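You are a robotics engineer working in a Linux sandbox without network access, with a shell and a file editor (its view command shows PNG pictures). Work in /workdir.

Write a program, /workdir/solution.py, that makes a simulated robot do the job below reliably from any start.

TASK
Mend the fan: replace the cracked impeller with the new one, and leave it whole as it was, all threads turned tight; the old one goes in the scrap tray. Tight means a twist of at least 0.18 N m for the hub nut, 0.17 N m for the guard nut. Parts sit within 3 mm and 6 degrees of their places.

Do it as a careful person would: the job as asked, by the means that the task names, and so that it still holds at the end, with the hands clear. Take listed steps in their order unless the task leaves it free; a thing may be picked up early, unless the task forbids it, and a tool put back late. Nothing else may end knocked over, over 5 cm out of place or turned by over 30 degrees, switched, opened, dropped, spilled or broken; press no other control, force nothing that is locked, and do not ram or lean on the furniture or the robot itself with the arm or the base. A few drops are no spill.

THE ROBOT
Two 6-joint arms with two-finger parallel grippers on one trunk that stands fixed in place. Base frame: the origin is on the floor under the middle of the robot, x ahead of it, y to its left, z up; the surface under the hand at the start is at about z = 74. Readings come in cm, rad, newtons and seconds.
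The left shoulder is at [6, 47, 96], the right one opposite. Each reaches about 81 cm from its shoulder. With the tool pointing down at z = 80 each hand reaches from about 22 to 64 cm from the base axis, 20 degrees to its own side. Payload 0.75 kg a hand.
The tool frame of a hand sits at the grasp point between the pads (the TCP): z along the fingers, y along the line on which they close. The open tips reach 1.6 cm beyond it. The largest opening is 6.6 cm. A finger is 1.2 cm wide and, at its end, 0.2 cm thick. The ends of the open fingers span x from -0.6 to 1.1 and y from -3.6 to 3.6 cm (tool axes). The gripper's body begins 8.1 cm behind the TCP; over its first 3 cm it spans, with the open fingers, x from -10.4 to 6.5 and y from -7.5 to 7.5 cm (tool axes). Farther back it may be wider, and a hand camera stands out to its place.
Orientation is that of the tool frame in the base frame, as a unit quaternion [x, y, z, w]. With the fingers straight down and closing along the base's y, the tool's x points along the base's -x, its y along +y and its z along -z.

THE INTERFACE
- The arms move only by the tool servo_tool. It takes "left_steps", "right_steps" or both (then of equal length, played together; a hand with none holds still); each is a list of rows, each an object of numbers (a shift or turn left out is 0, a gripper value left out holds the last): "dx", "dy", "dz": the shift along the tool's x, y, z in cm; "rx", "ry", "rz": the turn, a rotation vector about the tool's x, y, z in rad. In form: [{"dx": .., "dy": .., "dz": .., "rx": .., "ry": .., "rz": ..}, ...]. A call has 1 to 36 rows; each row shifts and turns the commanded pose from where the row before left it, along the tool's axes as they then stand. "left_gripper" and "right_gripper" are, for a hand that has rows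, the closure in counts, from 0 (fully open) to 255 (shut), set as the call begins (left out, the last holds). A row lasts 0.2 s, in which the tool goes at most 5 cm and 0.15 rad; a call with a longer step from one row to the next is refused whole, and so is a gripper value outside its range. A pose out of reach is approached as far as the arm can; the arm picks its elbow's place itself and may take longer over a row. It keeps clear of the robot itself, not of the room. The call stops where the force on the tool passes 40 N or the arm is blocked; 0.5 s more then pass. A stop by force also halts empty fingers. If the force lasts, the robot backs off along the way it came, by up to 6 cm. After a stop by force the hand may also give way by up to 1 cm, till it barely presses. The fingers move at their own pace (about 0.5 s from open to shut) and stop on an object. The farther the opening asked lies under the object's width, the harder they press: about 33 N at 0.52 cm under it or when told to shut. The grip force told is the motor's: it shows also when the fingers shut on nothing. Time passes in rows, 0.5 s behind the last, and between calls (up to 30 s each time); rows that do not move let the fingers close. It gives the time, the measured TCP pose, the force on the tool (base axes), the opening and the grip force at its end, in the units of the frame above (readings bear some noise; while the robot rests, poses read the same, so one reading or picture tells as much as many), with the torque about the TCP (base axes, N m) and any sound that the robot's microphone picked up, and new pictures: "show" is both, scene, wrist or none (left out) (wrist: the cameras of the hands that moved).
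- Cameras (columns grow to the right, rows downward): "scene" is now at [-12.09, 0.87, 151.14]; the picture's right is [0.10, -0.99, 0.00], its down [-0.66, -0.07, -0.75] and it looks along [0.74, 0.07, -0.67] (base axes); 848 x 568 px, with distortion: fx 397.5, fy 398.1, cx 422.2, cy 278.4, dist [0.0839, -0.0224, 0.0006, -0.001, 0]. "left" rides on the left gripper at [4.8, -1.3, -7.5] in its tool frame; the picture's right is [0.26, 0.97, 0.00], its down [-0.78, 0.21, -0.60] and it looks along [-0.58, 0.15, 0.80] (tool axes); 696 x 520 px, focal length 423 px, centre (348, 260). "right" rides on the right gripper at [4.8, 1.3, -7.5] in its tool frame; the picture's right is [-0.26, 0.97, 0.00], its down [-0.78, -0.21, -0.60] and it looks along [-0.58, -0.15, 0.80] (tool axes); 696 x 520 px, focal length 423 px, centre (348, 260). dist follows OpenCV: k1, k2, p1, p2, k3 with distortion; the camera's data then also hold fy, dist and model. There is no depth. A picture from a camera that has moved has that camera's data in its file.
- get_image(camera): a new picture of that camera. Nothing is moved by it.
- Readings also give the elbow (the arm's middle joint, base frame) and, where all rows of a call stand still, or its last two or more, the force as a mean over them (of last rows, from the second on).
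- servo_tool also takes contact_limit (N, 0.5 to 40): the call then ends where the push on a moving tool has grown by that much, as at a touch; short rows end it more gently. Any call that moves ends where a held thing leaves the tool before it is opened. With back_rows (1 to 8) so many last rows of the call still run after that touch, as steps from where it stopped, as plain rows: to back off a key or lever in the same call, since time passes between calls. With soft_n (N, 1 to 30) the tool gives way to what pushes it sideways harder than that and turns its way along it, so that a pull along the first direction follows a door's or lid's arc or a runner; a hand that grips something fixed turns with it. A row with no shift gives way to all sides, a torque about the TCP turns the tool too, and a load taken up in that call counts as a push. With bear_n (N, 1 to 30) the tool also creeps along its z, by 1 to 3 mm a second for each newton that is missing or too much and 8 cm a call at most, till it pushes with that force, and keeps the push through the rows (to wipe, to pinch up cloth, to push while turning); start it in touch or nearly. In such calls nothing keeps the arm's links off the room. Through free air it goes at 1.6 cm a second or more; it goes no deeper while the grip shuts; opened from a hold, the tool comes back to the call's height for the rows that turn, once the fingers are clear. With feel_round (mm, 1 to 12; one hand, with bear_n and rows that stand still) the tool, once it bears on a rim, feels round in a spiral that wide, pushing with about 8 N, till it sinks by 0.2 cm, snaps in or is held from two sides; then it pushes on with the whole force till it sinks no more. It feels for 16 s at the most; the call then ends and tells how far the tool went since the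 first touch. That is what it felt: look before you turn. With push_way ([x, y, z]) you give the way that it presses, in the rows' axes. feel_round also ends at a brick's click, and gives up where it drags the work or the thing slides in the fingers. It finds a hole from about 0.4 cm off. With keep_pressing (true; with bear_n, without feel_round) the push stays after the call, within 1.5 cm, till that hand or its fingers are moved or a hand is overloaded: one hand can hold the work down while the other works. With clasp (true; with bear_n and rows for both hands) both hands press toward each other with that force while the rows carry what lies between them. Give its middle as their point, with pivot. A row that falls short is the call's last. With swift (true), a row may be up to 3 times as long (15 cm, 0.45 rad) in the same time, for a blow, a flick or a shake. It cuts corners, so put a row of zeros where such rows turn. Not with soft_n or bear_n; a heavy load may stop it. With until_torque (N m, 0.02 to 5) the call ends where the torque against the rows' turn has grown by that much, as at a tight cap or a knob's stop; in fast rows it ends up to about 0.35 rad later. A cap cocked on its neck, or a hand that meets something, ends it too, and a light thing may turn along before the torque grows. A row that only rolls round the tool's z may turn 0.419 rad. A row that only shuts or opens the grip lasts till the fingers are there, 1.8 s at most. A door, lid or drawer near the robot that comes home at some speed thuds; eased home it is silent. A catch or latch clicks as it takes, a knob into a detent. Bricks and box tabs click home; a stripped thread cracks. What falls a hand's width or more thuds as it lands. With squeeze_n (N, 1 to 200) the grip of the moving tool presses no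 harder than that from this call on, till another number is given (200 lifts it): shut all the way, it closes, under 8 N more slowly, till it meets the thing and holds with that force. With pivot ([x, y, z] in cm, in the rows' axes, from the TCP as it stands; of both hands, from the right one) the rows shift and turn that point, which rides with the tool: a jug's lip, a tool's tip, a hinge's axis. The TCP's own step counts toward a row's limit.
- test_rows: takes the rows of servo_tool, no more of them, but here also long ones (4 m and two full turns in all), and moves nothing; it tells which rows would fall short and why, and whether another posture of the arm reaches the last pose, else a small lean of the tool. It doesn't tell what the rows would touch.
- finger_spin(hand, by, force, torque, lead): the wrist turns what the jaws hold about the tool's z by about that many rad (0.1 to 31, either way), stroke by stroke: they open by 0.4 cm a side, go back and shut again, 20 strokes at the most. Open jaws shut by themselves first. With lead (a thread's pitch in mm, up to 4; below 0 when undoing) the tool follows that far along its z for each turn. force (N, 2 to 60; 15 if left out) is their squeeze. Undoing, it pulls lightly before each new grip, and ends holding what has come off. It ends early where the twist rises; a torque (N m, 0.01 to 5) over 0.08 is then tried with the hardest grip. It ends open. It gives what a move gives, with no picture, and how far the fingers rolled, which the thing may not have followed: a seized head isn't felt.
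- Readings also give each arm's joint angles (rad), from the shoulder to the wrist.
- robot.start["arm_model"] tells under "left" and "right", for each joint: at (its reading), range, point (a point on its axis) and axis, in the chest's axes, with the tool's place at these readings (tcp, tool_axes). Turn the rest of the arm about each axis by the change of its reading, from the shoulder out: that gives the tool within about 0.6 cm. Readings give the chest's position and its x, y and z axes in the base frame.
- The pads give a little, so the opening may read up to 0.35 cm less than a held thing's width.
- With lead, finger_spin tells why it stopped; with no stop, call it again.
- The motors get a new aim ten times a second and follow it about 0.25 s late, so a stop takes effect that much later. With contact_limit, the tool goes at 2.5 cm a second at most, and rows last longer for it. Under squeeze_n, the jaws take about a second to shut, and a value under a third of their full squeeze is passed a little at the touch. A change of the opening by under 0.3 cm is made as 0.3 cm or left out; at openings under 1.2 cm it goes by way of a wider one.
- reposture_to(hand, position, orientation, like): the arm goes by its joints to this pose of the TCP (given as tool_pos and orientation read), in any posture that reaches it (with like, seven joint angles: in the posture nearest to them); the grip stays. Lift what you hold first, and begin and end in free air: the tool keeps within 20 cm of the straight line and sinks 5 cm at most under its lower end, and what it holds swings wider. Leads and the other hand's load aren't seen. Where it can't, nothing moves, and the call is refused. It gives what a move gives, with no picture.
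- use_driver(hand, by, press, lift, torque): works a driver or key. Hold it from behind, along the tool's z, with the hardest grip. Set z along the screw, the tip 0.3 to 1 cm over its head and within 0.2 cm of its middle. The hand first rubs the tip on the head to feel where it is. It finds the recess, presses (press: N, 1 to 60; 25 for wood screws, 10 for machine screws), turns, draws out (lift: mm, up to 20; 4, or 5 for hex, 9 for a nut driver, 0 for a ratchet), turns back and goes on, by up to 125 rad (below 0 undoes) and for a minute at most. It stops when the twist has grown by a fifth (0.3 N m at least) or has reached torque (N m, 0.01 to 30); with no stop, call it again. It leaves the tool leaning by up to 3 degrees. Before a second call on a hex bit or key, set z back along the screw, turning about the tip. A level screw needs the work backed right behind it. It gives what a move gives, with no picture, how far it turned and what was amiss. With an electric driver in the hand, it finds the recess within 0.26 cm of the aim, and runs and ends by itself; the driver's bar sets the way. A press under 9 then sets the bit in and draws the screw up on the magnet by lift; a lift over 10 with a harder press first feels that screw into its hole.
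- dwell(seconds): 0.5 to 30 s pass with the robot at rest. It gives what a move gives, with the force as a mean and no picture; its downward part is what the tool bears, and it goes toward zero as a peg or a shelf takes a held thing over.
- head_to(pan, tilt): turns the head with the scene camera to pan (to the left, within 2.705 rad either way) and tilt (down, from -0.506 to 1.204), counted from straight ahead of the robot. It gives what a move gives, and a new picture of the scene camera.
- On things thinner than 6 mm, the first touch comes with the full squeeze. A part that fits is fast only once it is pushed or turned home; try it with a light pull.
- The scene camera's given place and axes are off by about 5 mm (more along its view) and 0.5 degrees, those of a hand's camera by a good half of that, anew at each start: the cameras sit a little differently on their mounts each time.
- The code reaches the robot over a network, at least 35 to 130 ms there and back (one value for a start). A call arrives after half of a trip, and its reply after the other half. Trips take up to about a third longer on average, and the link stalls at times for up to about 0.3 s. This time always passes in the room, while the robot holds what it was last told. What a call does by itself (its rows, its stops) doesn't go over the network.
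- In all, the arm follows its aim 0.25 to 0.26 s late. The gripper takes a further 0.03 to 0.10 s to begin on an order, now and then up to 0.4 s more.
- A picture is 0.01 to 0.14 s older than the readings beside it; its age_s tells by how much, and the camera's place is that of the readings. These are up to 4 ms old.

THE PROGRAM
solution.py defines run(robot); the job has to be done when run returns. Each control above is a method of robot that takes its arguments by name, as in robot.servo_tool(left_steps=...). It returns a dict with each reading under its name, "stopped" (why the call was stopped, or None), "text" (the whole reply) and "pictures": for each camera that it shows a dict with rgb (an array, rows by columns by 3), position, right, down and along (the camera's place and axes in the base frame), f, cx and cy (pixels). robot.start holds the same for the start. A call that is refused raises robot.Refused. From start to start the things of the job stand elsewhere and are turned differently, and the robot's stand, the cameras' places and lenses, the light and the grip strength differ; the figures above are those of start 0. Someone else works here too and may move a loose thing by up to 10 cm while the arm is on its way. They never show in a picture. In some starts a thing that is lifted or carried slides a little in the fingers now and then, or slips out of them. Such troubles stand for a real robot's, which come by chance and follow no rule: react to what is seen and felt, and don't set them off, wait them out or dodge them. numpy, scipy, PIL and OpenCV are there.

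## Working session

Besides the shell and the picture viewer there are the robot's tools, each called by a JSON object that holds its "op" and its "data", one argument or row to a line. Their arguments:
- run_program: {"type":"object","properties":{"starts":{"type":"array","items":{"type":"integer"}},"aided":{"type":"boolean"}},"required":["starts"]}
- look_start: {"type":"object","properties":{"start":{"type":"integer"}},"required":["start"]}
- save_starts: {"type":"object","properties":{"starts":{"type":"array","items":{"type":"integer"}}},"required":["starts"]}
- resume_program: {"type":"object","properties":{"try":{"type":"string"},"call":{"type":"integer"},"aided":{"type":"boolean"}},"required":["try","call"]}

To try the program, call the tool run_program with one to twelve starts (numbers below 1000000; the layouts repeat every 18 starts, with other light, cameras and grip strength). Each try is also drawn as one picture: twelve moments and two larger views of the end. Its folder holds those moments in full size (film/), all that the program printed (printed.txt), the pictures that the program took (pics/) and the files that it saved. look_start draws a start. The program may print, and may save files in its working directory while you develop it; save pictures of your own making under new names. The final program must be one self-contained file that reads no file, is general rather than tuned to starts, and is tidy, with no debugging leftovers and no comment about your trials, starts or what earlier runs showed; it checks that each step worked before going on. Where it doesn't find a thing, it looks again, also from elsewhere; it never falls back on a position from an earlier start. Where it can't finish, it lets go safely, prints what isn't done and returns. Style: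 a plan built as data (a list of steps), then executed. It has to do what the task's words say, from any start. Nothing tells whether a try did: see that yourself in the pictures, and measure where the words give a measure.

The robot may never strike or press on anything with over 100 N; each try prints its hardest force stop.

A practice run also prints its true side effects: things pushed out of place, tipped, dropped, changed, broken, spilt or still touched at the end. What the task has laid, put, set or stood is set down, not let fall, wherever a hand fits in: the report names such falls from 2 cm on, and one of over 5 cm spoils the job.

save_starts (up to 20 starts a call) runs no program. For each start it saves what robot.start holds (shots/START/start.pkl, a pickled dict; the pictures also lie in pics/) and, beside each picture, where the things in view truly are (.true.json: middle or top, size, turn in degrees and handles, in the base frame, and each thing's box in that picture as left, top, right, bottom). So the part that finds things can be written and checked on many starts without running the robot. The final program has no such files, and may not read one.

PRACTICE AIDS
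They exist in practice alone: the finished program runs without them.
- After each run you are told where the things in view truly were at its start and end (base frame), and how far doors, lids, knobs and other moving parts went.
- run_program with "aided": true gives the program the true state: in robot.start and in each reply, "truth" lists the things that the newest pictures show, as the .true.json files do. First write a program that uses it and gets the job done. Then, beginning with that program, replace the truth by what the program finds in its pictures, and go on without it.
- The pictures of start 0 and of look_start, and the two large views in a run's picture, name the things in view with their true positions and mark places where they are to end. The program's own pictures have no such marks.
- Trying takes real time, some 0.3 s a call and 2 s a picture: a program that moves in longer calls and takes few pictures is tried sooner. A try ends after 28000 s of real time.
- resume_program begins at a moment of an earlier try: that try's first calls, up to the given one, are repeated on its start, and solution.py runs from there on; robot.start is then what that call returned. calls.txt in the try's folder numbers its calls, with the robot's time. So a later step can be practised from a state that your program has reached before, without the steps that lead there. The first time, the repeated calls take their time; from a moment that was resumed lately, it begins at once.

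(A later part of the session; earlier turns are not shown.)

```bash
cd /workdir && cat src/p5_survey.py; sed -n 1,200p src/p6_bench.py
```

```text
# ---------------------------------------------------------------- charts of the table

CELL = 0.25
ROBOT_FRONT = 18.0
GRID = np.stack(np.meshgrid(np.arange(10, 90, CELL), np.arange(-60, 80, CELL), indexing="ij"), -1)
Patch = namedtuple("Patch", "middle area points")


def undistorted(picture):
    lens = np.array([[picture["f"], 0, picture["cx"] - 0.5], [0, picture.get("fy", picture["f"]), picture["cy"] - 0.5], [0, 0, 1]])
    even = lens.copy()
    even[1, 1] = picture["f"]
    rgb = cv2.undistort(picture["rgb"], lens, np.array(picture.get("dist", np.zeros(5)), float), None, even)
    return View(dict(picture, rgb=rgb), camera_pose(picture))


def cells(points):
    index = np.round((np.asarray(points)[..., :2] - GRID[0, 0]) / CELL).astype(int)
    return tuple(np.moveaxis(np.clip(index, 0, np.array(GRID.shape[:2]) - 1), -1, 0))


def distance_from(point):
    return np.linalg.norm(GRID - np.asarray(point)[:2], axis=2)


def patches(mask, least, most=np.inf):
    labels, count = ndimage.label(mask)
    areas = np.bincount(labels.ravel()) * CELL ** 2
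    found = [GRID[labels == n] for n in range(1, count + 1) if least < areas[n] < most]
    return [Patch(points.mean(0), len(points) * CELL ** 2, points) for points in found]


class Chart:
    """A picture spread out on a level plane at some height over the table, and sorted by colour."""

    def __init__(self, view, height=0.0):
        points = np.dstack([GRID, np.full(GRID.shape[:2], TABLE + height)])
        tone = cv2.remap(view.tone, view.project(points).astype(np.float32), None, cv2.INTER_LINEAR, borderMode=cv2.BORDER_REPLICATE)
        r, g, b = np.moveaxis(2 * np.log(tone), -1, 0)
        self.seen = view.sees(points.reshape(-1, 3)).reshape(GRID.shape[:2])
        warm = self.seen & (r - b > 0.2) & (r - g < 0.4)
        red, blue, light = (x - (np.median(x[warm]) if warm.any() else 0) for x in (r - g, b - r, g))
        self.wood = self.seen & (np.abs(red) < 0.14) & (np.abs(blue) < 0.22) & (light > -0.8)
        self.blue = self.seen & (blue > 0.9)
        self.red = self.seen & (red > 0.5)
        self.white = self.seen & (blue > 0.22) & (blue < 0.6) & (light > -0.15)


def spot_fan(view):
    """The closed fan: three blue nuts on a triangle, and the plate that tells which of them is the first."""
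    nuts = [patch.middle for patch in patches(Chart(view, D.nut_seat + 1.6).blue, 2, 20)]
    fits = []
    for trio in combinations(nuts, 3):
        middle = np.mean(trio, 0)
        if all(abs(length(a - b) - D.post_r * 3 ** 0.5) < 1.5 for a, b in combinations(trio, 2)):
            turn = np.angle(sum(complex(*(nut - middle)) ** 3 for nut in trio)) / 3
            fits += [refine([(view, plate)], pose(np.r_[middle, TABLE]) @ spin(turn + k * THIRD), (1, 1, 0.01, 0.001, 0.001, 0.04), (4, 3, 2, 2))
                     for k in range(3)]
    return best(fits).pose if fits else None


def spot_tray(view):
    """The red rectangle, also where much of it is hidden."""
    chart = Chart(view, D.tray_top - 0.5)
    evidence = chart.red.astype(np.float32) - chart.wood
    around = np.stack(np.meshgrid(*[np.arange(-16, 16.1, CELL)] * 2, indexing="ij"), -1)
    found = []
    for turn in np.radians(np.arange(0, 180, 4)):
        beyond = (np.abs(around @ spin(turn)[:2, :2]) - (D.tray_x, D.tray_y)).max(2)
        score = cv2.filter2D(evidence, -1, np.float32(np.where(beyond < 0, 1, -1) * (beyond < 2)), borderType=cv2.BORDER_CONSTANT)
        best = np.unravel_index(score.argmax(), score.shape)
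        found.append((score[best], turn, GRID[best], (chart.red & (distance_from(GRID[best]) < 13)).sum() * CELL ** 2))
    _, turn, middle, area = max(found, key=lambda f: f[0])
    return pose(np.r_[middle, TABLE]) @ spin(turn) if area > 25 else None


def spot_impeller(view):
    """A white patch as wide as an impeller, with wood between its blades."""
    for patch in patches(ndimage.binary_closing(Chart(view, 1.5).white, iterations=2), 50, 190):
        middle, radius = cv2.minEnclosingCircle(patch.points.astype(np.float32))
        if 6 < radius < 9 and patch.area > 0.35 * np.pi * radius ** 2:
            return pose(np.r_[middle, TABLE])


def spot_nuts(view, colour, radius, height):
    """The patches of a colour that are as large as a nut would be at this height."""
    chart = Chart(view, height + 1.2)
    return [patch.middle for patch in patches(chart.blue if colour == BLUE else chart.red, 2.2 * radius ** 2, 9 * radius ** 2)]


def covered(points):
    """The cells within the convex hull of some points."""
    mask = np.zeros(GRID.shape[:2], np.uint8)
    cv2.fillConvexPoly(mask, cv2.convexHull(np.int32(np.column_stack(cells(points)[::-1]))), 1)
    return mask > 0


def clearance(free):
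    """How far each cell is from the nearest thing; below zero inside of things."""
    return CELL * (ndimage.distance_transform_edt(free) - ndimage.distance_transform_edt(~free))


def free_table(view, fan):
    """The bare table as it would be without the fan; what the fan hides is taken to be like what lies next to it."""
    hidden = np.any([covered(view.on_plane(view.project(apply(fan, hull)), TABLE)) for hull in FAN_HULLS], 0)
    nearest = ndimage.distance_transform_edt(ndimage.binary_dilation(hidden, iterations=5), return_distances=False, return_indices=True)
    return ndimage.binary_closing(Chart(view).wood, iterations=2)[tuple(nearest)] | covered(apply(fan, PLATE_CORNERS))


def working_shift(free, fan, shoulders, slide=None):
    """The shift that brings all nuts within the left arm's reach and keeps the plate clear of things.

    With a slide, the fan gets room for that; without, its middle comes as near to the right arm as it can.
    """
    near = GRID[..., 0] < 27.5                                # the plate may overhang the table's near edge
    room = clearance(np.where(near, free[cells((27.5, 0))[0]] & (GRID[..., 0] > ROBOT_FRONT), free))
    rim = apply(fan, np.concatenate([np.linspace(a, b, 12) for a, b in zip(PLATE_CORNERS, np.roll(PLATE_CORNERS, 1, 0))]))[:, :2]
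    shifts = np.stack(np.meshgrid(*[np.arange(-25, 25.1, 0.5)] * 2), -1).reshape(-1, 2)
    stations = [shifts / 2, shifts] + ([] if slide is None else [shifts + slide[:2]])
    clear = np.min([room[cells(rim + station[:, None])].min(1) for station in stations], 0)
    left = np.max([np.linalg.norm((fan @ post(k))[:2, 3] + shifts - shoulders[0], axis=1) for k in range(3)], 0)
    right = np.linalg.norm(fan[:2, 3] + shifts - shoulders[1], axis=1) if slide is None else 0

    def excess(x):
        return np.maximum(x, 0)

    cost = (np.linalg.norm(shifts, axis=1) + 20 * excess(left - 55) + 10 * excess(1.5 - clear)
            + 10 * excess(ROBOT_FRONT + 14 - fan[0, 3] - shifts[:, 0]) + 2 * excess(right - 62) + 5 * excess(right - 67))
    return np.r_[shifts[cost.argmin()], 0]
# ---------------------------------------------------------------- the bench: finding, taking and setting down

FAN_DOUBT = (1, 1, 1, 0.06, 0.06, 0.1)
NEAR_DOUBT = (0.5, 0.5, 0.5, 0.02, 0.02, 0.04)
PART_DOUBT = (0.6, 0.6, 0.6, 0.05, 0.05, 0.1)
NUT_DOUBT = (0.4, 0.4, 0.3, 0.001, 0.001, 0.001)
RESTS = {"left": (28, 52, 102), "right": (30, -38, 102)}
LOOKOUTS = {"left": [(40, 45, 100), (38, 22, 100), (52, 35, 100)], "right": [(38, -22, 100), (35, -3, 100)]}
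TABLE_MIDDLE = np.array([45, 15, TABLE])
PAD_MIDDLE = pose((0.07, 0, 0))

# outlines: upright and fallen; width: the opening that holds it; gape: the opening that goes round it;
# tips: their height over its foot in the grip; slant: the tilt at which a fallen nut rests
Kind = namedtuple("Kind", "outlines hulls width gape tips top radius colour slant")
GUARD_NUT = Kind((guard_nut, fallen_guard_nut), NUT_HULLS, 2.3, 3.2, 1.25, D.nut_top, D.nut_r, BLUE, 1.19)
HUB_NUT = Kind((hub_nut, fallen_hub_nut), HUB_NUT_HULLS, 2.8, 4.0, 1.1, D.hub_nut_top, D.hub_nut_r, RED, 1.0)
IMPELLER = Kind((impeller, impeller), IMPELLER_HULLS, 4.28, 5.6, 2.9, D.hub_top, 7.5, ANY, None)
GUARD = Kind((loose_guard, loose_guard), guard_hulls(), 3.78, 5.2, 3.26, D.knob_top - D.rim_top, 10.8, DARK, None)


class Part:
    """A part of the fan. Its seat is given in the fan's frame; a nut's angles are counted from there, anticlockwise."""

    def __init__(self, name, kind, seat, fitted=True, angle=0.0):
        self.__dict__.update(kind._asdict())
        self.name, self.kind, self.seat, self.fitted = name, kind, seat, fitted
        self.is_nut = kind.slant is not None
        self.pose, self.astray = None, False
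        self.hold = None                                     # the tool's pose in its frame, where the usual grip can't be had
        self.tried = []                                      # the directions from which it was reached for in vain
        self.angle = self.snug = angle                       # where it is turned to, and where it bears
        self.twists = []                                     # the twists that it has met, each with its angle
        self.corner, self.counted = 0.0, True                # where a guard nut has a corner towards its spoke, and whether that is sure
        self.wait = 0.0                                      # the slack at which it waits for the others

    @property
    def shape(self):
        return self.outlines[self.hold is not None]

    @property
    def doubt(self):
        return NUT_DOUBT if self.is_nut and self.hold is None else PART_DOUBT

    @property
    def slack(self):
        return self.angle - self.snug

    @property
    def place(self):
        return self.seat @ pose((0, 0, PITCH * self.slack / TURN), (0, 0, self.angle))


def found(fit, what, least=0.5):
    if fit.support < least or fit.count < 8:
        raise Trouble("the %s doesn't show where it should be" % what)
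    return fit.pose


def intrusion(relief, T, opening):
    """How deep the hand at pose T would reach into things."""
    points = apply(T, hand_points(opening))
    return max((relief[cells(points)] - points[:, 2]).max(), 0)


class Bench:
    def __init__(self, robot):
        self.robot = robot
        self.left, self.right = Hand(robot, "left"), Hand(robot, "right")
        self.nuts = [Part("guard nut", GUARD_NUT, post(k, D.nut_seat), angle=-k * THIRD) for k in range(3)]
        self.guard = Part("guard", GUARD, GUARD_SEAT)
        self.hub_nut = Part("hub nut", HUB_NUT, pose((0, 0, D.hub_seat)))
        self.old = Part("cracked impeller", IMPELLER, pose((0, 0, D.hub_foot)))
        self.new = Part("new impeller", IMPELLER, self.old.seat, fitted=False)
        self.parts = self.nuts + [self.guard, self.hub_nut, self.old, self.new]
        self.fan = self.tray = self.free = self.tall = self.bearing = None
        self.skew = np.zeros(3)                              # from the head's chart to the left arm's readings
        camera = robot.start["pictures"]["scene"]
        now, wanted = np.array(camera["along"]), TABLE_MIDDLE - camera["position"]
        self.gaze = np.array(robot.start["head pan, tilt"]) + [
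            np.arctan2(wanted[1], wanted[0]) - np.arctan2(now[1], now[0]), np.arcsin(now[2]) - np.arcsin(wanted[2] / length(wanted))]

    # ---- getting about

    @property
    def floor(self):
        return TABLE if self.fan is None else max(self.fan[2, 3], TABLE - 0.5)

    def loose(self, but):
        return [part for part in self.parts if not (part.fitted or part is but)]

    def relief(self, but):
        """How high things stand over each cell, leaving out one part."""
        heights = np.where(GRID[..., 0] < ROBOT_FRONT + 1, 7.5, 25.0 * self.tall)
        fan, posts = self.fan[:3, 3], [(self.fan @ post(k))[:3, 3] for k in range(3)]
        heights[distance_from(self.tray[:3, 3]) < 12] = D.tray_top - 0.5
        heights[distance_from(fan) < 8.6] = D.ring_z[0] if self.guard.fitted else D.rim_top
        heights[distance_from(fan) < 7.4] = D.ring_z[0] if self.guard.fitted else D.hub_foot + 2
        drums = [(fan, 2.2, D.knob_top if self.guard.fitted else D.shaft_top)] + [(place, 1.3, D.nut_seat + 2) for place in posts]
        for part in self.loose(but):
            drums += [(part.pose[:3, 3], min(part.radius, 2.2), part.top), (part.pose[:3, 3], part.radius, 0.6 * part.top)]
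        for place, radius, top in drums:
            heights = np.maximum(heights, top * (distance_from(place) < radius))
        return self.floor + ndimage.maximum_filter(heights, 5)

    def handy_turn(self, hand, part, T, held, roll):
        """The turn about its axis with which a part is best put at T: clear of things, at ease, and near a roll of the wrist.

        Gives its drawback first.
        """
        relief, options = self.relief(part), []
        for turn in np.arange(36) * TURN / 36:
            tool = T @ spin(turn) @ inverse(held)
            drawback = hand.strain(tool) + 2 * intrusion(relief, tool, part.gape)
            if drawback < np.inf:
                options.append((drawback + 0.1 * abs(hand.roll_at(tool) - roll), drawback, turn))
        return min(options)[1:] if options else (np.inf, 0.0)

    def travel(self, hand, T, width=None):
        upended = any(part.astray or part.hold is not None for part in self.parts if not part.is_nut)
        hand.travel(T, self.floor + (26 if upended else 21.5 if hand.load is self.guard else 19.5), width)

    def rest(self, hand):
        T = hand.over(pose(RESTS[hand.side]), 0, 0.0)
        if hand.load:
            T = pose(np.r_[RESTS[hand.side][:2], TABLE + 22])
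            T = T @ spin(self.handy_turn(hand, hand.load, T, hand.held, hand.wrist)[1]) @ inverse(hand.held)
        if length(difference(T, nudged(hand.aim, -hand.lag))) > 0.1:
            self.travel(hand, T)

    def views(self):
        """Pictures of the table: from the head with the arms aside, then from the hands."""
        for pan in (0, 0.2, -0.2):
            for hand in (self.right, self.left):
                self.rest(hand)
            yield undistorted(self.robot.head_to(pan=float(self.gaze[0] + pan), tilt=float(self.gaze[1]))["pictures"]["scene"])
        for hand in (self.left, self.right):
            for place in [] if hand.load else LOOKOUTS[hand.side]:
                for roll in (0.0, 2.6):
                    self.travel(hand, hand.over(pose(place), 0, roll), WIDEST)
                    yield hand.look()
                    if hand is self.right:
                        self.rest(hand)
            self.rest(hand)

    def seek(self, spot, what):
        for view in self.views():
            T = spot(view)
            if T is not None:
                return view, T
        raise Trouble("the %s is nowhere to be seen" % what)

    # ---- the fan

    def fan_shape(self):
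        if self.guard.fitted:
            return together(plate, guard, *(mounted(nut.place, guard_nut) if nut.fitted else mounted(post(k), eyelet)
                                            for k, nut in enumerate(self.nuts)))
        if self.hub_nut.fitted:
            return together(frame, mounted(self.hub_nut.place, hub_nut))
        return together(frame, mounted(self.old.seat, hub)) if self.old.fitted or self.new.fitted else frame

    def sight_fan(self, hand, reach=30, doubt=FAN_DOUBT, turns=(0,), lifts=(0,)):
        view = hand.look_past_load()
        self.fan = found(locate(view, self.fan_shape(), self.fan, doubt, reach, turns, lifts), "fan", 0.42)
        return view

    def spot_any_fan(self, view):
        if all(nut.fitted for nut in self.nuts):
            return spot_fan(view)
        level = pose(np.r_[self.fan[:2, 3], TABLE]) @ spin(heading(self.fan))
        reach = int(12 * view.f / length(level[:3, 3] - view.camera[:3, 3]))
        fit = locate(view, self.fan_shape(), level, (1, 1, 0.3, 0.01, 0.01, 0.1), min(reach, 150), np.arange(-0.5, 0.51, 0.1))
        return fit.pose if fit.support > 0.45 and fit.count > 100 else None

    def find_fan(self, hand):
        """Looks at the whole fan from above, and about the table if it isn't there."""
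        for last in (False, True):
            self.travel(hand, hand.over(pose(self.fan[:3, 3]), 26, 0.0), GUARD_NUT.gape)
            try:
                return self.sight_fan(hand, 72, turns=(-0.08, 0, 0.08), lifts=(-1, 0, 1))
            except Trouble:
                if last:
                    raise
                self.fan = self.seek(self.spot_any_fan, "fan")[1]

    # ---- parts that have been moved or have fallen

    def look_round(self, hand, part, place, distances):
        """Pictures of a place from several sides, each from the least distance at which the hand fits in."""
        relief, taken = self.relief(part), []
        for distance, bearing in product(distances, heading(hand.tool) + np.arange(12) * TURN / 12):
            T = pose(place) @ spin(bearing) @ DOWNWARD @ pose(-apply(hand.mount, distance * UP))
            if all(abs(wrap(bearing - other)) > 1.5 for other in taken) and intrusion(relief + 3, T, WIDEST) == 0 and hand.strain(T) < 1:
                taken.append(bearing)
                self.travel(hand, T, WIDEST)
                yield hand.look()

    def suspects(self, view, part):
        """Poses at which a picture shows something like a part, other than its fellows."""
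        fellows = [self.fan @ other.place if other.fitted else other.pose for other in self.parts if other.kind is part.kind and other is not part]
```

```bash
cd /workdir && sed -n 200,460p src/p6_bench.py
```

```text
        fellows = [self.fan @ other.place if other.fitted else other.pose for other in self.parts if other.kind is part.kind and other is not part]
        if not part.is_nut:
            tops = [view.camera[:3, 3] + view.rays(middle)[0] * view.f * D.knob_r / radius for middle, radius in discs(view)]
            fits = [tumbled(view, part.shape, part.top, top) for top in tops if -4 < top[2] - TABLE < 24]
            poses = [fit.pose for fit in sorted(fits, key=lambda fit: -fit.support) if fit.support > 0.65 and fit.count > 100]
            flat = spot_impeller(view) if part is self.new and view.camera[2, 3] > TABLE + 60 else None
            return [T for T in poses + [flat] if T is not None and all(length((T - other)[:2, 3]) > 6 for other in fellows)]
        poses = []
        for height in (0, D.hub_foot + 2, D.ring_z[2]):
            places = spot_nuts(view, part.colour, part.radius, height)
            for other in fellows:
                seen = view.on_plane(view.project(apply(other, UP)), TABLE + height + 1.2)[0, :2]
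                places.sort(key=lambda place: length(place - seen))
                places = places[1:] if places and length(places[0] - seen) < 4 else places
            poses += [pose(np.r_[place, TABLE + height]) for place in places
                      if (length(place - self.fan[:2, 3]) < 11 if height else not self.tall[cells(place)])]
        return poses

    def inspect(self, hand, part, T):
        """The pose of a part that is suspected at T, from close by; None if it isn't there. A nut is seen from two sides."""
        tilts = (part.slant, np.pi / 2) if T[2, 3] < TABLE + 1 else np.arange(1, 6) * np.pi / 6
        supports = []
        for view in self.look_round(hand, part, apply(T, 0.6 * part.top * UP), (20, 26, 32, 38)[not part.is_nut:]):
            near = [S for S in self.suspects(view, part) if length((S - T)[:3, 3]) < 4.5]
            if near and not part.is_nut:
                return best(refine([(view, part.shape)], near[0] @ spin(turn), PART_DOUBT) for turn in np.arange(12) * THIRD / 12).pose
            if near:
                T = min(near, key=lambda S: length((S - T)[:3, 3]))
                turns = [spin(heading(part.pose)), DOWNWARD] + [spin(a) @ tip(tilt) for a, tilt in product(np.arange(12) * TURN / 12, tilts)]
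                fits = [refine([(view, part.outlines[1])], T @ pose(1.3 * UP) @ turn @ pose(-1.3 * UP), (1, 1, 1, 0.02, 0.02, 0.2)) for turn in turns]
                supports.append([fit.support for fit in fits])
            if len(supports) == 2:
                break
        if supports and np.mean(supports, 0).max() > 0.6:
            return fits[np.mean(supports, 0).argmax()].pose

    def hunt(self, hand, part):
        """Finds a part that has gone astray, and a grip for it."""
        last, tried = np.r_[part.pose[:2, 3], TABLE + 3], []
        for view in chain(self.look_round(hand, part, last, (34, 40)), self.views()):
            for T in sorted(self.suspects(view, part), key=lambda T: length(T[:3, 3] - last) // 3):
                if all(length((T - other)[:3, 3]) > 3 for other in tried):
                    tried.append(T)
                    T = self.inspect(hand, part, T)
                    if T is not None:
                        part.pose = T
                        self.choose_grip(hand, part)
                        part.astray = part.counted = False
                        return
        raise Trouble("the %s is nowhere to be seen" % part.name)

    def choose_grip(self, hand, part):
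        """Keeps to the usual grip if the part stands on the table with room about it, or else finds the best other one."""
        relief, part.hold = self.relief(part), None
        if part.pose[2, 2] > 0.98 and part.pose[2, 3] < self.floor + 2.5 and hand.reaches(hand.over(part.pose, part.top + 2, lean=0.3)):
            if part is self.guard:
                part.pose = min((part.pose @ spin(k * THIRD) for k in range(3)), key=lambda T: abs(hand.roll_at(hand.over(T @ spin(self.bearing), 3))))
            T = self.grasp(hand, part, part.tips, *self.usual_grip(hand, part))
            if hand.strain(T) < np.inf and intrusion(relief, lifted(T, 0.5), part.gape) == 0:
                return
        options, foot = [], min(apply(part.pose, hull)[:, 2].min() for hull in part.hulls)
        relief += (foot - self.floor) * (foot < self.floor + 2.5) - 0.3
        for bearing, lean in product(np.arange(24) * TURN / 24, np.arange(-27, 28) / 10 if part.is_nut else np.arange(-6, 7) / 10):
            hold = pose((part.tips + 0.5) * UP) @ spin(bearing) @ DOWNWARD @ tip(lean) @ pose((0.55 - FINGER_TIP) * UP) @ PAD_MIDDLE
            T = part.pose @ hold
            depth = intrusion(relief, T, part.gape + 0.8)
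            if T[2, 2] < -0.6 and depth < 2.5 and apply(T, BODY)[:, 2].min() > foot + 1:
                crooked = 2 * max(abs(lean) - 0.8, 0) + 0.2 * (lean > 0) + 2 * (lean > 0.75) if part.is_nut else 1.1 * abs(lean)
                futile = sum(T[:3, 2] @ way > 0.95 for way in part.tried)
                options.append((np.arccos(min(1, -T[2, 2])) + 3 * depth + crooked + futile, hold))
        for _, hold in sorted(options, key=lambda option: option[0]):
            if hand.strain(part.pose @ hold) < 0.5 and hand.reaches(part.pose @ hold @ pose(-6 * UP)):
                part.hold = hold
                return
        raise Trouble("the %s lies where it can't be got at" % part.name)

    # ---- taking parts

    def sight(self, hand, part, reach=18, turns=(0,), lifts=(0,), doubt=None):
        """Looks at a part, with no reach if it is gripped; a guard nut's ridges correct its angle."""
        view = hand.look()
        if part.fitted and part.kind is GUARD_NUT:
            self.fan = refine([(view, self.fan_shape())], self.fan, NEAR_DOUBT, (12, 8, 6, 4, 3, 2)).pose
            part.pose = pose(part.pose[:3, 3], (self.fan @ part.place)[:3, :3])
        fit = locate(view, part.shape, part.pose, doubt or part.doubt, reach, turns, lifts)
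        for T in self.suspects(view, part) if fit.support < 0.5 and not (part.is_nut or part.fitted) else ():
            if length((T - part.pose)[:3, 3]) < 6:
                T = T @ spin(-heading(inverse(part.pose) @ T))
                fit = best([fit] + [refine([(view, part.shape)], T @ spin(turn), PART_DOUBT) for turn in np.arange(-3, 4) * 0.1])
        part.astray = not part.fitted
        part.pose, part.astray = found(fit, part.name, 0.5 if not part.fitted else 0.4 if reach else 0.3), False
        if part.shape is guard_nut:
            slip = knurl(view, part.pose) or 0.0
            part.pose = part.pose @ spin(slip)
            part.angle += slip * part.fitted

    def usual_grip(self, hand, part):
        """The wrist's roll and the tool's lean with which an upright part is taken."""
        leans = part.kind is IMPELLER and part.hold is None
        return -2.8 if part.is_nut else None, hand.lean_for(part.pose, part.top + (7 if part.fitted else 2)) if leans else None

    def coming_hold(self, hand, part):
        """The pose that a part will have in the tool's frame, once it is taken."""
        return inverse(self.grasp(hand, part, part.tips, *self.usual_grip(hand, part))) @ part.pose

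    def grasp(self, hand, part, tips, roll=None, lean=None):
        if part.hold is not None:
            return part.pose @ part.hold @ pose((part.tips - tips) * UP)
        T = part.pose @ spin(self.bearing) if part is self.guard else part.pose
        return hand.over(T, tips, roll, lean) @ PAD_MIDDLE

    def centre(self, hand, part, tips, within, roll=None, lean=None, there=False):
        """Brings the open fingers to the middle of a part, by sight."""
        for attempt in range(4):
            if attempt or not there:
                hand.settle(self.grasp(hand, part, tips, roll, lean), within)
            self.sight(hand, part)
            miss = difference(hand.tool, self.grasp(hand, part, tips, roll, lean))
            miss = max(length(miss[:2]), abs(miss[2]) / 1.5)
            if miss < within:
                return
        if miss > 0.4:
            raise Trouble("the fingers don't get to the middle of the %s" % part.name)

    def check_grip(self, hand, part):
        if abs(hand.opening - part.width) > 0.3:
            raise Trouble("the fingers didn't close on the %s" % part.name)

    def sight_load(self, hand):
        """Finds anew how the load sits in the fingers: it may have slid, turned, or swung between the pads."""
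        part, view = hand.load, hand.look()
        turns = np.arange(-5, 6) * 0.03 if part is self.guard else (0,)
        fit = refine([(view, part.shape)], hand.tool @ hand.held, part.doubt)
        for swing in (0, 0.12, -0.12, 0.25, -0.25, 0.4, -0.4, 0.55, -0.55):
            if fit.support < 0.6 or (swing == 0 and part is self.guard):
                guess = hand.tool @ pose(1.3 * UP) @ tip(swing) @ pose(-1.3 * UP) @ hand.held
                fit = max(fit, locate(view, part.shape, guess, part.doubt, 30, turns), key=lambda fit: (fit.support - 0.2) * fit.count)
            if part.is_nut:
                break
        T = found(fit, part.name + " in the fingers", 0.35)
        if part.shape is guard_nut:
            T = T @ spin(knurl(view, T) or 0.0)
        hand.held = inverse(hand.tool) @ T

    def lift(self, hand, part, height, step, force):
        """Lifts the gripped part; tells whether it came."""
        hand.load, hand.held = part, inverse(hand.tool) @ part.pose
        fitted, part.fitted, part.astray = part.fitted, False, False
        if hand.pull(height, step, force, part.pose[:3, 2] if fitted else UP):
            hand.load, part.fitted, part.astray = None, fitted, not fitted
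            return False
        if part.is_nut and part.hold is not None:
            self.right_load(hand)
        else:
            self.sight_load(hand)
        return True

    def right_load(self, hand):
        """Counts a fallen nut as upright at the lean of the hand that stands it up, or else brings it nearer to that."""
        lean = np.arctan2(hand.held[0, 2], -hand.held[2, 2])
        lean = np.clip(lean if lean > -1.22 else lean + hand.load.slant, -0.75, 0.5)
        hand.held = pose(apply(hand.held, 1.5 * UP)) @ inverse(DOWNWARD @ tip(lean)) @ pose(-1.5 * UP)

    def pick(self, hand, part, roll=None, lean=None, height=3.0, step=1.0):
        """Takes a part that has just been seen from above."""
        self.centre(hand, part, part.top + (0.9 if part.hold is None else 1.6), 0.2, roll, lean)
        self.centre(hand, part, part.tips, 0.12, roll, lean)
        hand.grip(0)
        part.astray = not part.fitted
        self.check_grip(hand, part)
        if not self.lift(hand, part, height, step, 15):
            raise Trouble("the %s sticks" % part.name)

    def take(self, hand, part):
        """Takes a loose part, in whatever grip can be had."""
        if hand.load is part:
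            return
        if part.astray:
            self.hunt(hand, part)
        usual, (roll, lean) = part.hold is None, self.usual_grip(hand, part)
        self.travel(hand, self.grasp(hand, part, part.top + 5, roll, lean), part.gape if usual else part.gape + 0.8)
        turns = (0,) if part.is_nut else np.arange(0, TURN / 5, 0.1) if lean is not None else (-0.1, 0, 0.1)
        self.sight(hand, part, 75, turns, (-1, 0, 1), (1, 1, 1) + part.doubt[3:])
        part.tried.append(hand.tool[:3, 2])
        self.pick(hand, part, roll, lean, 3.0 if usual else 7.0)
        part.tried.clear()

    def recover(self, part):
        """Sees to it that a loose part can be had in the usual grip."""
        if part.astray:
            self.hunt(self.left, part)
        if part.hold is not None:
            self.park(part)

    # ---- setting parts down

    def parking_spot(self, part, avoid=()):
        """A clear place within the left arm's easy reach, for a nut far from the table's edges; the guard's is kept free from the first."""
        things = [(other.pose, other.radius) for other in self.loose(part)] + [(T, 3) for T in avoid]
        if part is not self.guard and self.guard.fitted and self.old.fitted:
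            things.append((self.parking_spot(self.guard), GUARD.radius))
        fan = pose(-self.skew) @ self.fan
        free = self.free & ~covered(apply(fan, PLATE_CORNERS))
        for T, radius in things:
            free &= distance_from(T[:3, 3] - self.skew) > radius
        reach, apart = distance_from(self.left.shoulder - self.skew[:2]), distance_from(fan[:3, 3])
        inland = clearance(covered(max(patches(self.free, 100), key=lambda patch: patch.area).points))
        cost = (3 * np.maximum(part.radius + (4.3 if part.is_nut else 3) - clearance(free), 0) + 5 * np.maximum(23.5 - apart, 0) + 0.05 * apart
                + 0.2 * np.maximum(np.abs(reach - 43) - 9, 0) + 5 * np.maximum(np.abs(reach - 42) - 14.5, 0)
                + 0.15 * np.maximum(20 - inland, 0) * part.is_nut)
        return pose(np.r_[GRID[np.unravel_index(cost.argmin(), cost.shape)] + self.skew[:2], self.fan[2, 3]])

    def hover(self, hand, part):
        """Carries the load to over a place that is clear and has room for the hand; gives the pose it is to have there."""
        options = []
        while len(options) < 10 and sum(drawback < 1 for drawback, _ in options) < 3:
            T = self.parking_spot(part, [T for _, T in options])
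            drawback, turn = self.handy_turn(hand, part, T, hand.held, hand.wrist)
            options.append((drawback, T @ spin(turn)))
            if drawback < 1:
                self.travel(hand, lifted(options[-1][1], 6) @ inverse(hand.held))
                chart = Chart(hand.look_past_load())
                under = chart.seen & (distance_from(T[:3, 3]) < part.radius + 2)
                if (under & ~chart.wood).sum() <= 0.25 * under.sum():
                    return options[-1][1]
        T = min(options[::-1], key=lambda option: max(option[0], 1))[1]
        self.travel(hand, lifted(T, 6) @ inverse(hand.held))
        return T

    def let_go(self, hand):
        part, hand.load = hand.load, None
        part.pose, part.astray = hand.tool @ hand.held, not part.fitted
        hand.grip(part.gape)
        hand.shift((0, 0, 3.5), 1)
        if part.hold is None or not part.is_nut:
            self.sight(hand, part, 30, (0,) if part.is_nut else (-0.1, -0.05, 0, 0.05, 0.1))

    def set_down(self, hand, part):
        """Stands the load on the table, and lets go once it bears."""
        T = self.hover(hand, part)
        if not part.is_nut:
            with suppress(Trouble):
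                self.sight_load(hand)
        hand.move(lifted(T, 2.5) @ inverse(hand.held))
        if not hand.lower(5.5, 0.3, 6):
            raise Trouble("the %s doesn't come to rest" % part.name)
        self.let_go(hand)

    def park(self, part):
        """Leaves a part standing on the table, where it can be had in the usual grip."""
        hand = self.left
        for _ in range(4):
            self.take(hand, part)
            self.set_down(hand, part)
            if part.astray:
                self.hunt(hand, part)
            elif part.hold is not None:
                self.choose_grip(hand, part)
            if part.hold is None:
                return
        raise Trouble("the %s doesn't stand up" % part.name)
```

```bash
cd /workdir && sed -n 1,330p src/p7_job.py
```

```text
# ---------------------------------------------------------------- the job

THREAD = 6 * TURN - 3 * DEGREE       # from where a thread takes to where its nut bears
# A guard nut's neck has eight corners. Near the seat they jam on the spoke beside it unless the guard lies away from that nut,
# and one seated nut clamps the guard. So each nut is started at such an angle that it has its last corner behind it
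# a little short of the seat, and there it waits until the guard has been centred between all three.
CORNERS, START_ANGLE, WAIT_ANGLE = TURN / 8, 18 * DEGREE, 36 * DEGREE
CATCH_RANGE, WAITS = 280 * DEGREE, (12.5 * DEGREE, 21 * DEGREE)     # the slack within which a nut may jam, and may wait
TIGHT = 0.31                         # N m as read at the wrist, whose friction is part of the reading
ROCKING_SLIDE = 4.5                  # how far the fan slides when its guard is rocked
HUB_BORE = pose((-0.11, 0, 0))       # where the held hub nut's bore lies from the middle of its outline
LEANING_ROLL = 2.7                   # the wrist's roll at which a leaning hand has its camera on top
TRIES = 8


class Job(Bench):
    def __init__(self, robot):
        super().__init__(robot)
        self.home = self.charted_tray = None
        self.jams = 0
        self.aside = 0.5                                     # where a nut first touches its stud, by turns to either side

    # ---- getting ready

    def calibrate(self):
        for hand in (self.right, self.left):
            self.rest(hand)
            hand.calibrate()

    def take_stock(self):
        view, self.new.pose = self.seek(spot_impeller, "new impeller")
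        self.tray = spot_tray(view)
        if self.tray is None:
            self.tray = self.seek(spot_tray, "scrap tray")[1]

    def make_room(self, rocking=None):
        """Draws the fan to where the arms reach it, with room for it to slide when the guard is rocked away from a nut."""
        view, seen = self.seek(spot_fan, "fan")
        self.fan, self.free = seen, free_table(view, seen)
        self.tall = (ndimage.binary_opening(~self.free, iterations=3) & (GRID[..., 0] > 50)
                     & (distance_from(self.new.pose[:3, 3]) > 12) & (distance_from(self.tray[:3, 3]) > 17))
        self.find_fan(self.left)
        self.skew = (self.fan - seen)[:3, 3]
        if length(self.skew[:2]) > 4:
            raise Trouble("the fan has been moved")
        self.home = self.fan if self.home is None else self.home
        slide = None if rocking is None else -ROCKING_SLIDE * (seen @ post(rocking))[:3, 0]
        shift = working_shift(self.free, seen, (self.left.shoulder - self.skew[:2], self.right.shoulder), slide)
        self.draw_fan(self.fan[:3, 3] + shift, 0.9)

    # ---- work at the guard's knob

    def straddle_knob(self, bearings, tips=13.4):
        hand = self.left
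        bearing = min(bearings, key=lambda a: abs(hand.roll_at(hand.over(self.fan @ spin(a), tips))))
        self.travel(hand, hand.over(self.fan @ spin(bearing), 15.8), GUARD.gape)
        self.sight_fan(hand, 45, turns=(-0.05, 0, 0.05))
        hand.settle(hand.over(self.fan @ spin(bearing), 15.0), 0.2)
        self.sight_fan(hand)
        hand.settle(hand.over(self.fan @ spin(bearing), tips), 0.12, 3)

    def grip_knob(self, bearings):
        """Grips the knob; gives the commanded pose and the tool's place."""
        hand = self.left
        self.straddle_knob(bearings)
        hand.grip(0)
        self.check_grip(hand, self.guard)
        return hand.aim, hand.tool[:3, 3]

    def leave_knob(self, base, start):
        hand = self.left
        for _ in range(2):
            moved = (hand.tool[:3, 3] - start) * [1, 1, 0]
            hand.play(hand.way(pose(moved) @ base, 0.7))
        self.fan = pose(moved) @ self.fan
        hand.grip(GUARD.gape)
        hand.shift((0, 0, 3), 1.5)
        self.sight_fan(hand, 45, turns=(-0.1, -0.05, 0, 0.05, 0.1))

    def draw_fan(self, goal, within):
        hand = self.left
        for attempt in range(4):
            if length((goal - self.fan[:3, 3])[:2]) < within * (1 + attempt / 2):
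                return
            base, start = self.grip_knob(np.arange(6) * TURN / 6)
            by = goal - self.fan[:3, 3]
            for _ in range(30):
                moved = hand.tool[:3, 3] - start
                rest = (by - moved) * [1, 1, 0]
                if length(rest) < 0.3 or length(((hand.aim - base)[:3, 3] - moved)[:2]) > 5:
                    break
                hand.shift(rest * min(1, 1.8 / length(rest)) + UP * np.clip(0.03 * (hand.force[2] + 2), -0.3, 0.3), 0.6)
            self.leave_knob(base, start)
        raise Trouble("the fan doesn't slide")

    def rock_guard(self, k):
        """Walks the guard away from a nut that still clamps it."""
        hand = self.left
        base, start = self.grip_knob((k * THIRD, k * THIRD + np.pi))
        axes = (self.fan @ post(k))[:3, :3]
        for _ in range(3):
            away = axes[:, 0] @ (hand.tool[:3, 3] - start) - 2.5
            for side, up in ((0, 0), (1.2, 1.3), (0, 0), (-1.2, 1.3)):
                hand.play(hand.way(pose(axes @ (away, side, up)) @ base, 0.7))
                hand.grip(0)
        hand.play(hand.way(pose(axes @ (away, 0, 0)) @ base, 0.7))
        self.leave_knob(base, start)

    def push_guard(self, k, sense=-1):
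        """Pushes the unclamped guard away from a nut or towards it, with one finger on its knob."""
        hand = self.left
        self.straddle_knob((k * THIRD + np.pi / 2, k * THIRD - np.pi / 2), 13.5)
        base, start, away = hand.aim, hand.tool[:3, 3], sense * (self.fan @ post(k))[:3, 0]
        for push in np.arange(0.3, 2.8, 0.3):
            hand.play([pose(push * away) @ base])
            if (hand.tool[:3, 3] - start) @ away > 1.05:
                break
        hand.play([pose(push * share * away) @ base for share in (0.6, 0.3, 0.2)])
        hand.shift((0, 0, 4))

    def wind_guard(self, sense):
        """Twists the knob and leads it round in circles the other way: the guard rolls between the nuts until it bears on all three."""
        hand, rows = self.left, np.arange(36)
        base, start = self.grip_knob(np.arange(6) * TURN / 6)
        radii, twists = np.interp(rows, (-1, 2, 22, 35), (0, 1.4, 1.4, 0)), np.interp(rows, (-1, 2, 35), (0, 0.08, 0.16))
        hand.play(3 * [pose(radii[i] * spin(-sense * i * TURN / 9)[:3, 0]) @ base @ spin(-sense * twists[i]) for i in rows])
        self.leave_knob(hand.aim, start)

    # ---- turning nuts

    def grip_height(self, nut):
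        """The tips stay over the guard's wires."""
        return max(nut.tips, 12.1 - nut.place[2, 3]) if nut.kind is GUARD_NUT else nut.tips

    def straddle(self, nut, roll):
        hand = self.left
        self.travel(hand, hand.over(self.fan @ nut.place, 4, roll), nut.gape)
        self.sight_fan(hand, 45, turns=(-0.05, 0, 0.05))
        nut.pose = self.fan @ nut.place
        self.centre(hand, nut, nut.top + 0.55, 0.2, roll)
        self.centre(hand, nut, self.grip_height(nut), 0.15, roll)

    def release(self, nut):
        self.left.grip(nut.gape)
        self.sight(self.left, nut)
        self.left.shift((0, 0, 3.5))

    def regrip(self, nut, roll):
        hand = self.left
        rise = (self.grasp(hand, nut, self.grip_height(nut)) - hand.tool)[2, 3]
        hand.roll(roll, np.clip(rise, -0.1, 0.1), nut.gape)
        self.centre(hand, nut, self.grip_height(nut), 0.22, roll, there=True)

    def stroke(self, nut, by, shut=True):
        """Turns a nut anticlockwise by this much, following its thread; gives the twist against that."""
        hand, before = self.left, self.left.wrist
        hand.roll(hand.roll_at(hand.aim) - by, PITCH * by / TURN, 0 if shut else None)
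        self.check_grip(hand, nut)
        by, twist = before - hand.wrist, -np.sign(by) * hand.torque[2]
        nut.angle += by
        nut.pose = nut.pose @ pose((0, 0, PITCH * by / TURN), (0, 0, by))
        return twist

    def creep(self, nut, goal, limit):
        """Turns a gripped nut to an angle in small steps, unless it stalls or the twist passes a limit; gives the greatest twist of late."""
        hand, sense = self.left, np.sign(goal - nut.angle)
        twists, stalled = [0.0], 0
        while sense * (goal - nut.angle) > DEGREE and twists[-1] < limit and stalled < 9:
            if sense * hand.wrist < 0.05 - ROLL_LIMIT:
                self.regrip(nut, sense * ROLL_LIMIT)
                hand.grip(0)
            before = nut.angle
            careful = twists[-1] > 0.15 or abs(nut.slack) < 15 * DEGREE or limit < 0.3
            twists.append(self.stroke(nut, sense * min(0.06 if careful else 0.16, sense * (goal - nut.angle)), False))
            if max(twists[-2:]) > 0.22 and nut.kind is GUARD_NUT:     # the pads may slip: go by the ridges
                nut.angle = before + 0.6 * (nut.angle - before)
                self.sight(hand, nut, 0)
            nut.twists.append((nut.angle, twists[-1]))
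            moves = sense * (nut.angle - before) > 0.02 and nut.kind is GUARD_NUT
            stalled = stalled + 1 if twists[-1] > 0.2 and not moves else 0
        return max(twists[-9:])

    def spin_to(self, nut, goal):
        """Turns a straddled nut, clear of its seat, to an angle by whole strokes; ends with it gripped."""
        hand, sense = self.left, np.sign(goal - nut.angle)
        while sense * (goal - nut.angle) > 10 * DEGREE:
            if ROLL_LIMIT + sense * hand.wrist < 0.3:
                self.regrip(nut, sense * ROLL_LIMIT)
            if self.stroke(nut, sense * min(sense * (goal - nut.angle), ROLL_LIMIT + sense * hand.roll_at(hand.aim))) > 0.3:
                raise Trouble("the %s turns hard" % nut.name)

    def slacken(self, k):
        hand, nut = self.left, self.nuts[k]
        for _ in range(5):
            self.straddle(nut, ROLL_LIMIT)
            if nut.slack < CATCH_RANGE:
                hand.grip(0)
                self.creep(nut, nut.snug + CATCH_RANGE, np.inf)
            if nut.slack > CATCH_RANGE - 2 * DEGREE:
                self.spin_to(nut, nut.snug + 1.8 * TURN)
                return self.release(nut)
            self.release(nut)
            self.make_room(k)
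            self.rock_guard(k)
        raise Trouble("a guard nut stays caught")

    def unscrew(self, nut):
        hand = self.left
        if not nut.fitted:
            return
        self.straddle(nut, ROLL_LIMIT)
        if nut.slack < 0.5:
            hand.grip(0)
            self.creep(nut, nut.snug + 0.5, np.inf)
        self.spin_to(nut, nut.snug + 6.3 * TURN)
        while nut.slack < 10 * TURN:
            if hand.opening > nut.width + 0.3:
                hand.grip(0)
            if self.lift(hand, nut, 2.4, 0.3, 6):
                return
            self.spin_to(nut, nut.angle + 1.9 * ROLL_LIMIT)
        raise Trouble("the %s doesn't come off" % nut.name)

    def take_off_nut(self, k):
        nut = self.hub_nut if k is None else self.nuts[k]
        self.unscrew(nut)
        self.park(nut)

    # ---- guard and impellers off

    def take_off_guard(self):
        hand, part = self.left, self.guard
        if part.fitted:
            self.bearing = min(np.pi + np.arange(3) * THIRD, key=lambda a: abs(hand.roll_at(hand.over(self.fan @ spin(a), 15))))
            self.travel(hand, hand.over(self.fan @ spin(self.bearing), 17), part.gape)
            self.sight_fan(hand, 45, turns=(-0.05, 0, 0.05))
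            part.pose = self.fan @ part.seat
            self.pick(hand, part, height=2.8, step=0.4)
        self.park(part)

    def place_in_tray(self, held):
        T = lifted(self.tray, D.tray_floor)
        return T @ spin(self.handy_turn(self.right, self.old, T, held, LEANING_ROLL)[1])

    def find_tray(self):
        """The head finds the tray; the empty hand then looks at it from the posture in which it will bring the impeller."""
        hand, charted = self.right, self.seek(spot_tray, "scrap tray")[1]
        if hand.load:
            self.tray = pose((charted - self.charted_tray)[:3, 3]) @ self.tray
        else:
            self.tray, held = charted, self.coming_hold(hand, self.old)
            self.travel(hand, lifted(self.place_in_tray(held), 9) @ inverse(held), WIDEST)
            view = hand.look()
            guess = spot_tray(view)
            fits = [refine([(view, tray)], (charted if guess is None else guess) @ spin(turn), (1, 1, 0.5, 0.03, 0.03, 0.1), (16, 12, 8, 4, 3, 2))
                    for turn in (0, TURN / 4)]
            self.tray = found(best(fits), "scrap tray")
        self.charted_tray = charted

    def take_off_impeller(self):
        hand, part, fan = self.right, self.old, self.fan
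        lean = self.usual_grip(hand, part)[1]
        try:
            self.travel(hand, hand.over(fan, 16, lean=lean), part.gape)
            view = self.sight_fan(hand, 90, turns=(-0.1, -0.05, 0, 0.05, 0.1), lifts=(-1, 0, 1))
            part.pose = best(refine([(view, impeller)], self.fan @ part.seat @ spin(turn), (0.2, 0.2, 0.2, 0.005, 0.005, 0.1))
                             for turn in np.arange(0, TURN / 5, 0.06)).pose
        finally:
            self.fan = fan                                   # it stays as the left arm reads it
        self.pick(hand, part, lean=lean, height=7.2, step=0.8)

    def scrap_impeller(self):
        hand, part = self.right, self.old
        self.rest(self.left)
        if part.fitted:
            part.pose = self.fan @ part.seat
        elif part.astray:
            self.hunt(hand, part)
        self.find_tray()
        if part.fitted:
            self.take_off_impeller()
        self.take(hand, part)
        T = self.place_in_tray(hand.held)
        self.travel(hand, lifted(T, 7) @ inverse(hand.held))
        self.sight_load(hand)
        hand.poise(lifted(T, 4.6) @ inverse(hand.held), 0.3)
        hand.lower(7.5, 0.3, 6)
        self.sight_load(hand)
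        lying = inverse(T) @ hand.tool @ hand.held
        if lying[2, 3] > 1.3 or lying[2, 2] < 0.98:
            raise Trouble("the cracked impeller doesn't get down into the tray")
        self.let_go(hand)
        part.hold = None

    # ---- putting parts on

    def feel_for(self, T, hole, doubt, bite):
        """Taps about the tool's pose T, where a miss has left the best chance, until the load sinks onto its stud; gives that place."""
        hand, misses = self.left, [0.0]
        places = np.stack(np.meshgrid(*[np.linspace(-4, 4, 81) * doubt] * 2), -1)
        chance = (1 + (places ** 2).sum(2) / 6 / doubt ** 2) ** -3
        for _ in range(15):
            aim = places.reshape(-1, 2)[ndimage.gaussian_filter(chance, 8 * hole / doubt).argmax()]
            reached = aim + hand.tap(pose(np.r_[aim, 0]) @ T)[:2]
            if hand.force[2] < 3.5:
                hand.lower(bite + 0.3, max(0.1, bite / 5), 3, T[:3, :3] @ hand.held[:3, :3] @ -UP)
            height = (hand.tool - T)[2, 3]
            if height < max(np.median(misses), 0) - bite:
                return pose(np.r_[reached, 0]) @ T
            misses.append(height)
            chance *= 1 - 0.9 / (1 + (np.linalg.norm(places - reached, axis=2) / hole) ** 6)
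        raise Trouble("the %s doesn't find its place" % hand.load.name)

    def push_home(self, part):
        """Lowers the load along its studs or shaft, and lets go once it is seen to lie on its seat."""
        hand, seat = self.left, self.fan @ part.seat
        holes = np.array([post(k)[:3, 3] for k in range(3)]) * (part is self.guard)
        for _ in range(7):
            hand.lower(6, 0.3, 4, -seat[:3, 2])
            self.sight_load(hand)
            lying = inverse(seat) @ hand.tool @ hand.held
            if np.linalg.norm((apply(lying, holes) - holes)[:, :2], axis=1).max() > 0.6:
                break
            if lying[2, 3] < 0.35 and lying[2, 2] > np.cos(0.045):
                part.fitted = True
                return self.let_go(hand)
            hand.wiggle()
        raise Trouble("the %s doesn't go home" % part.name)

    def bring(self, part, top, gap, doubt):
```

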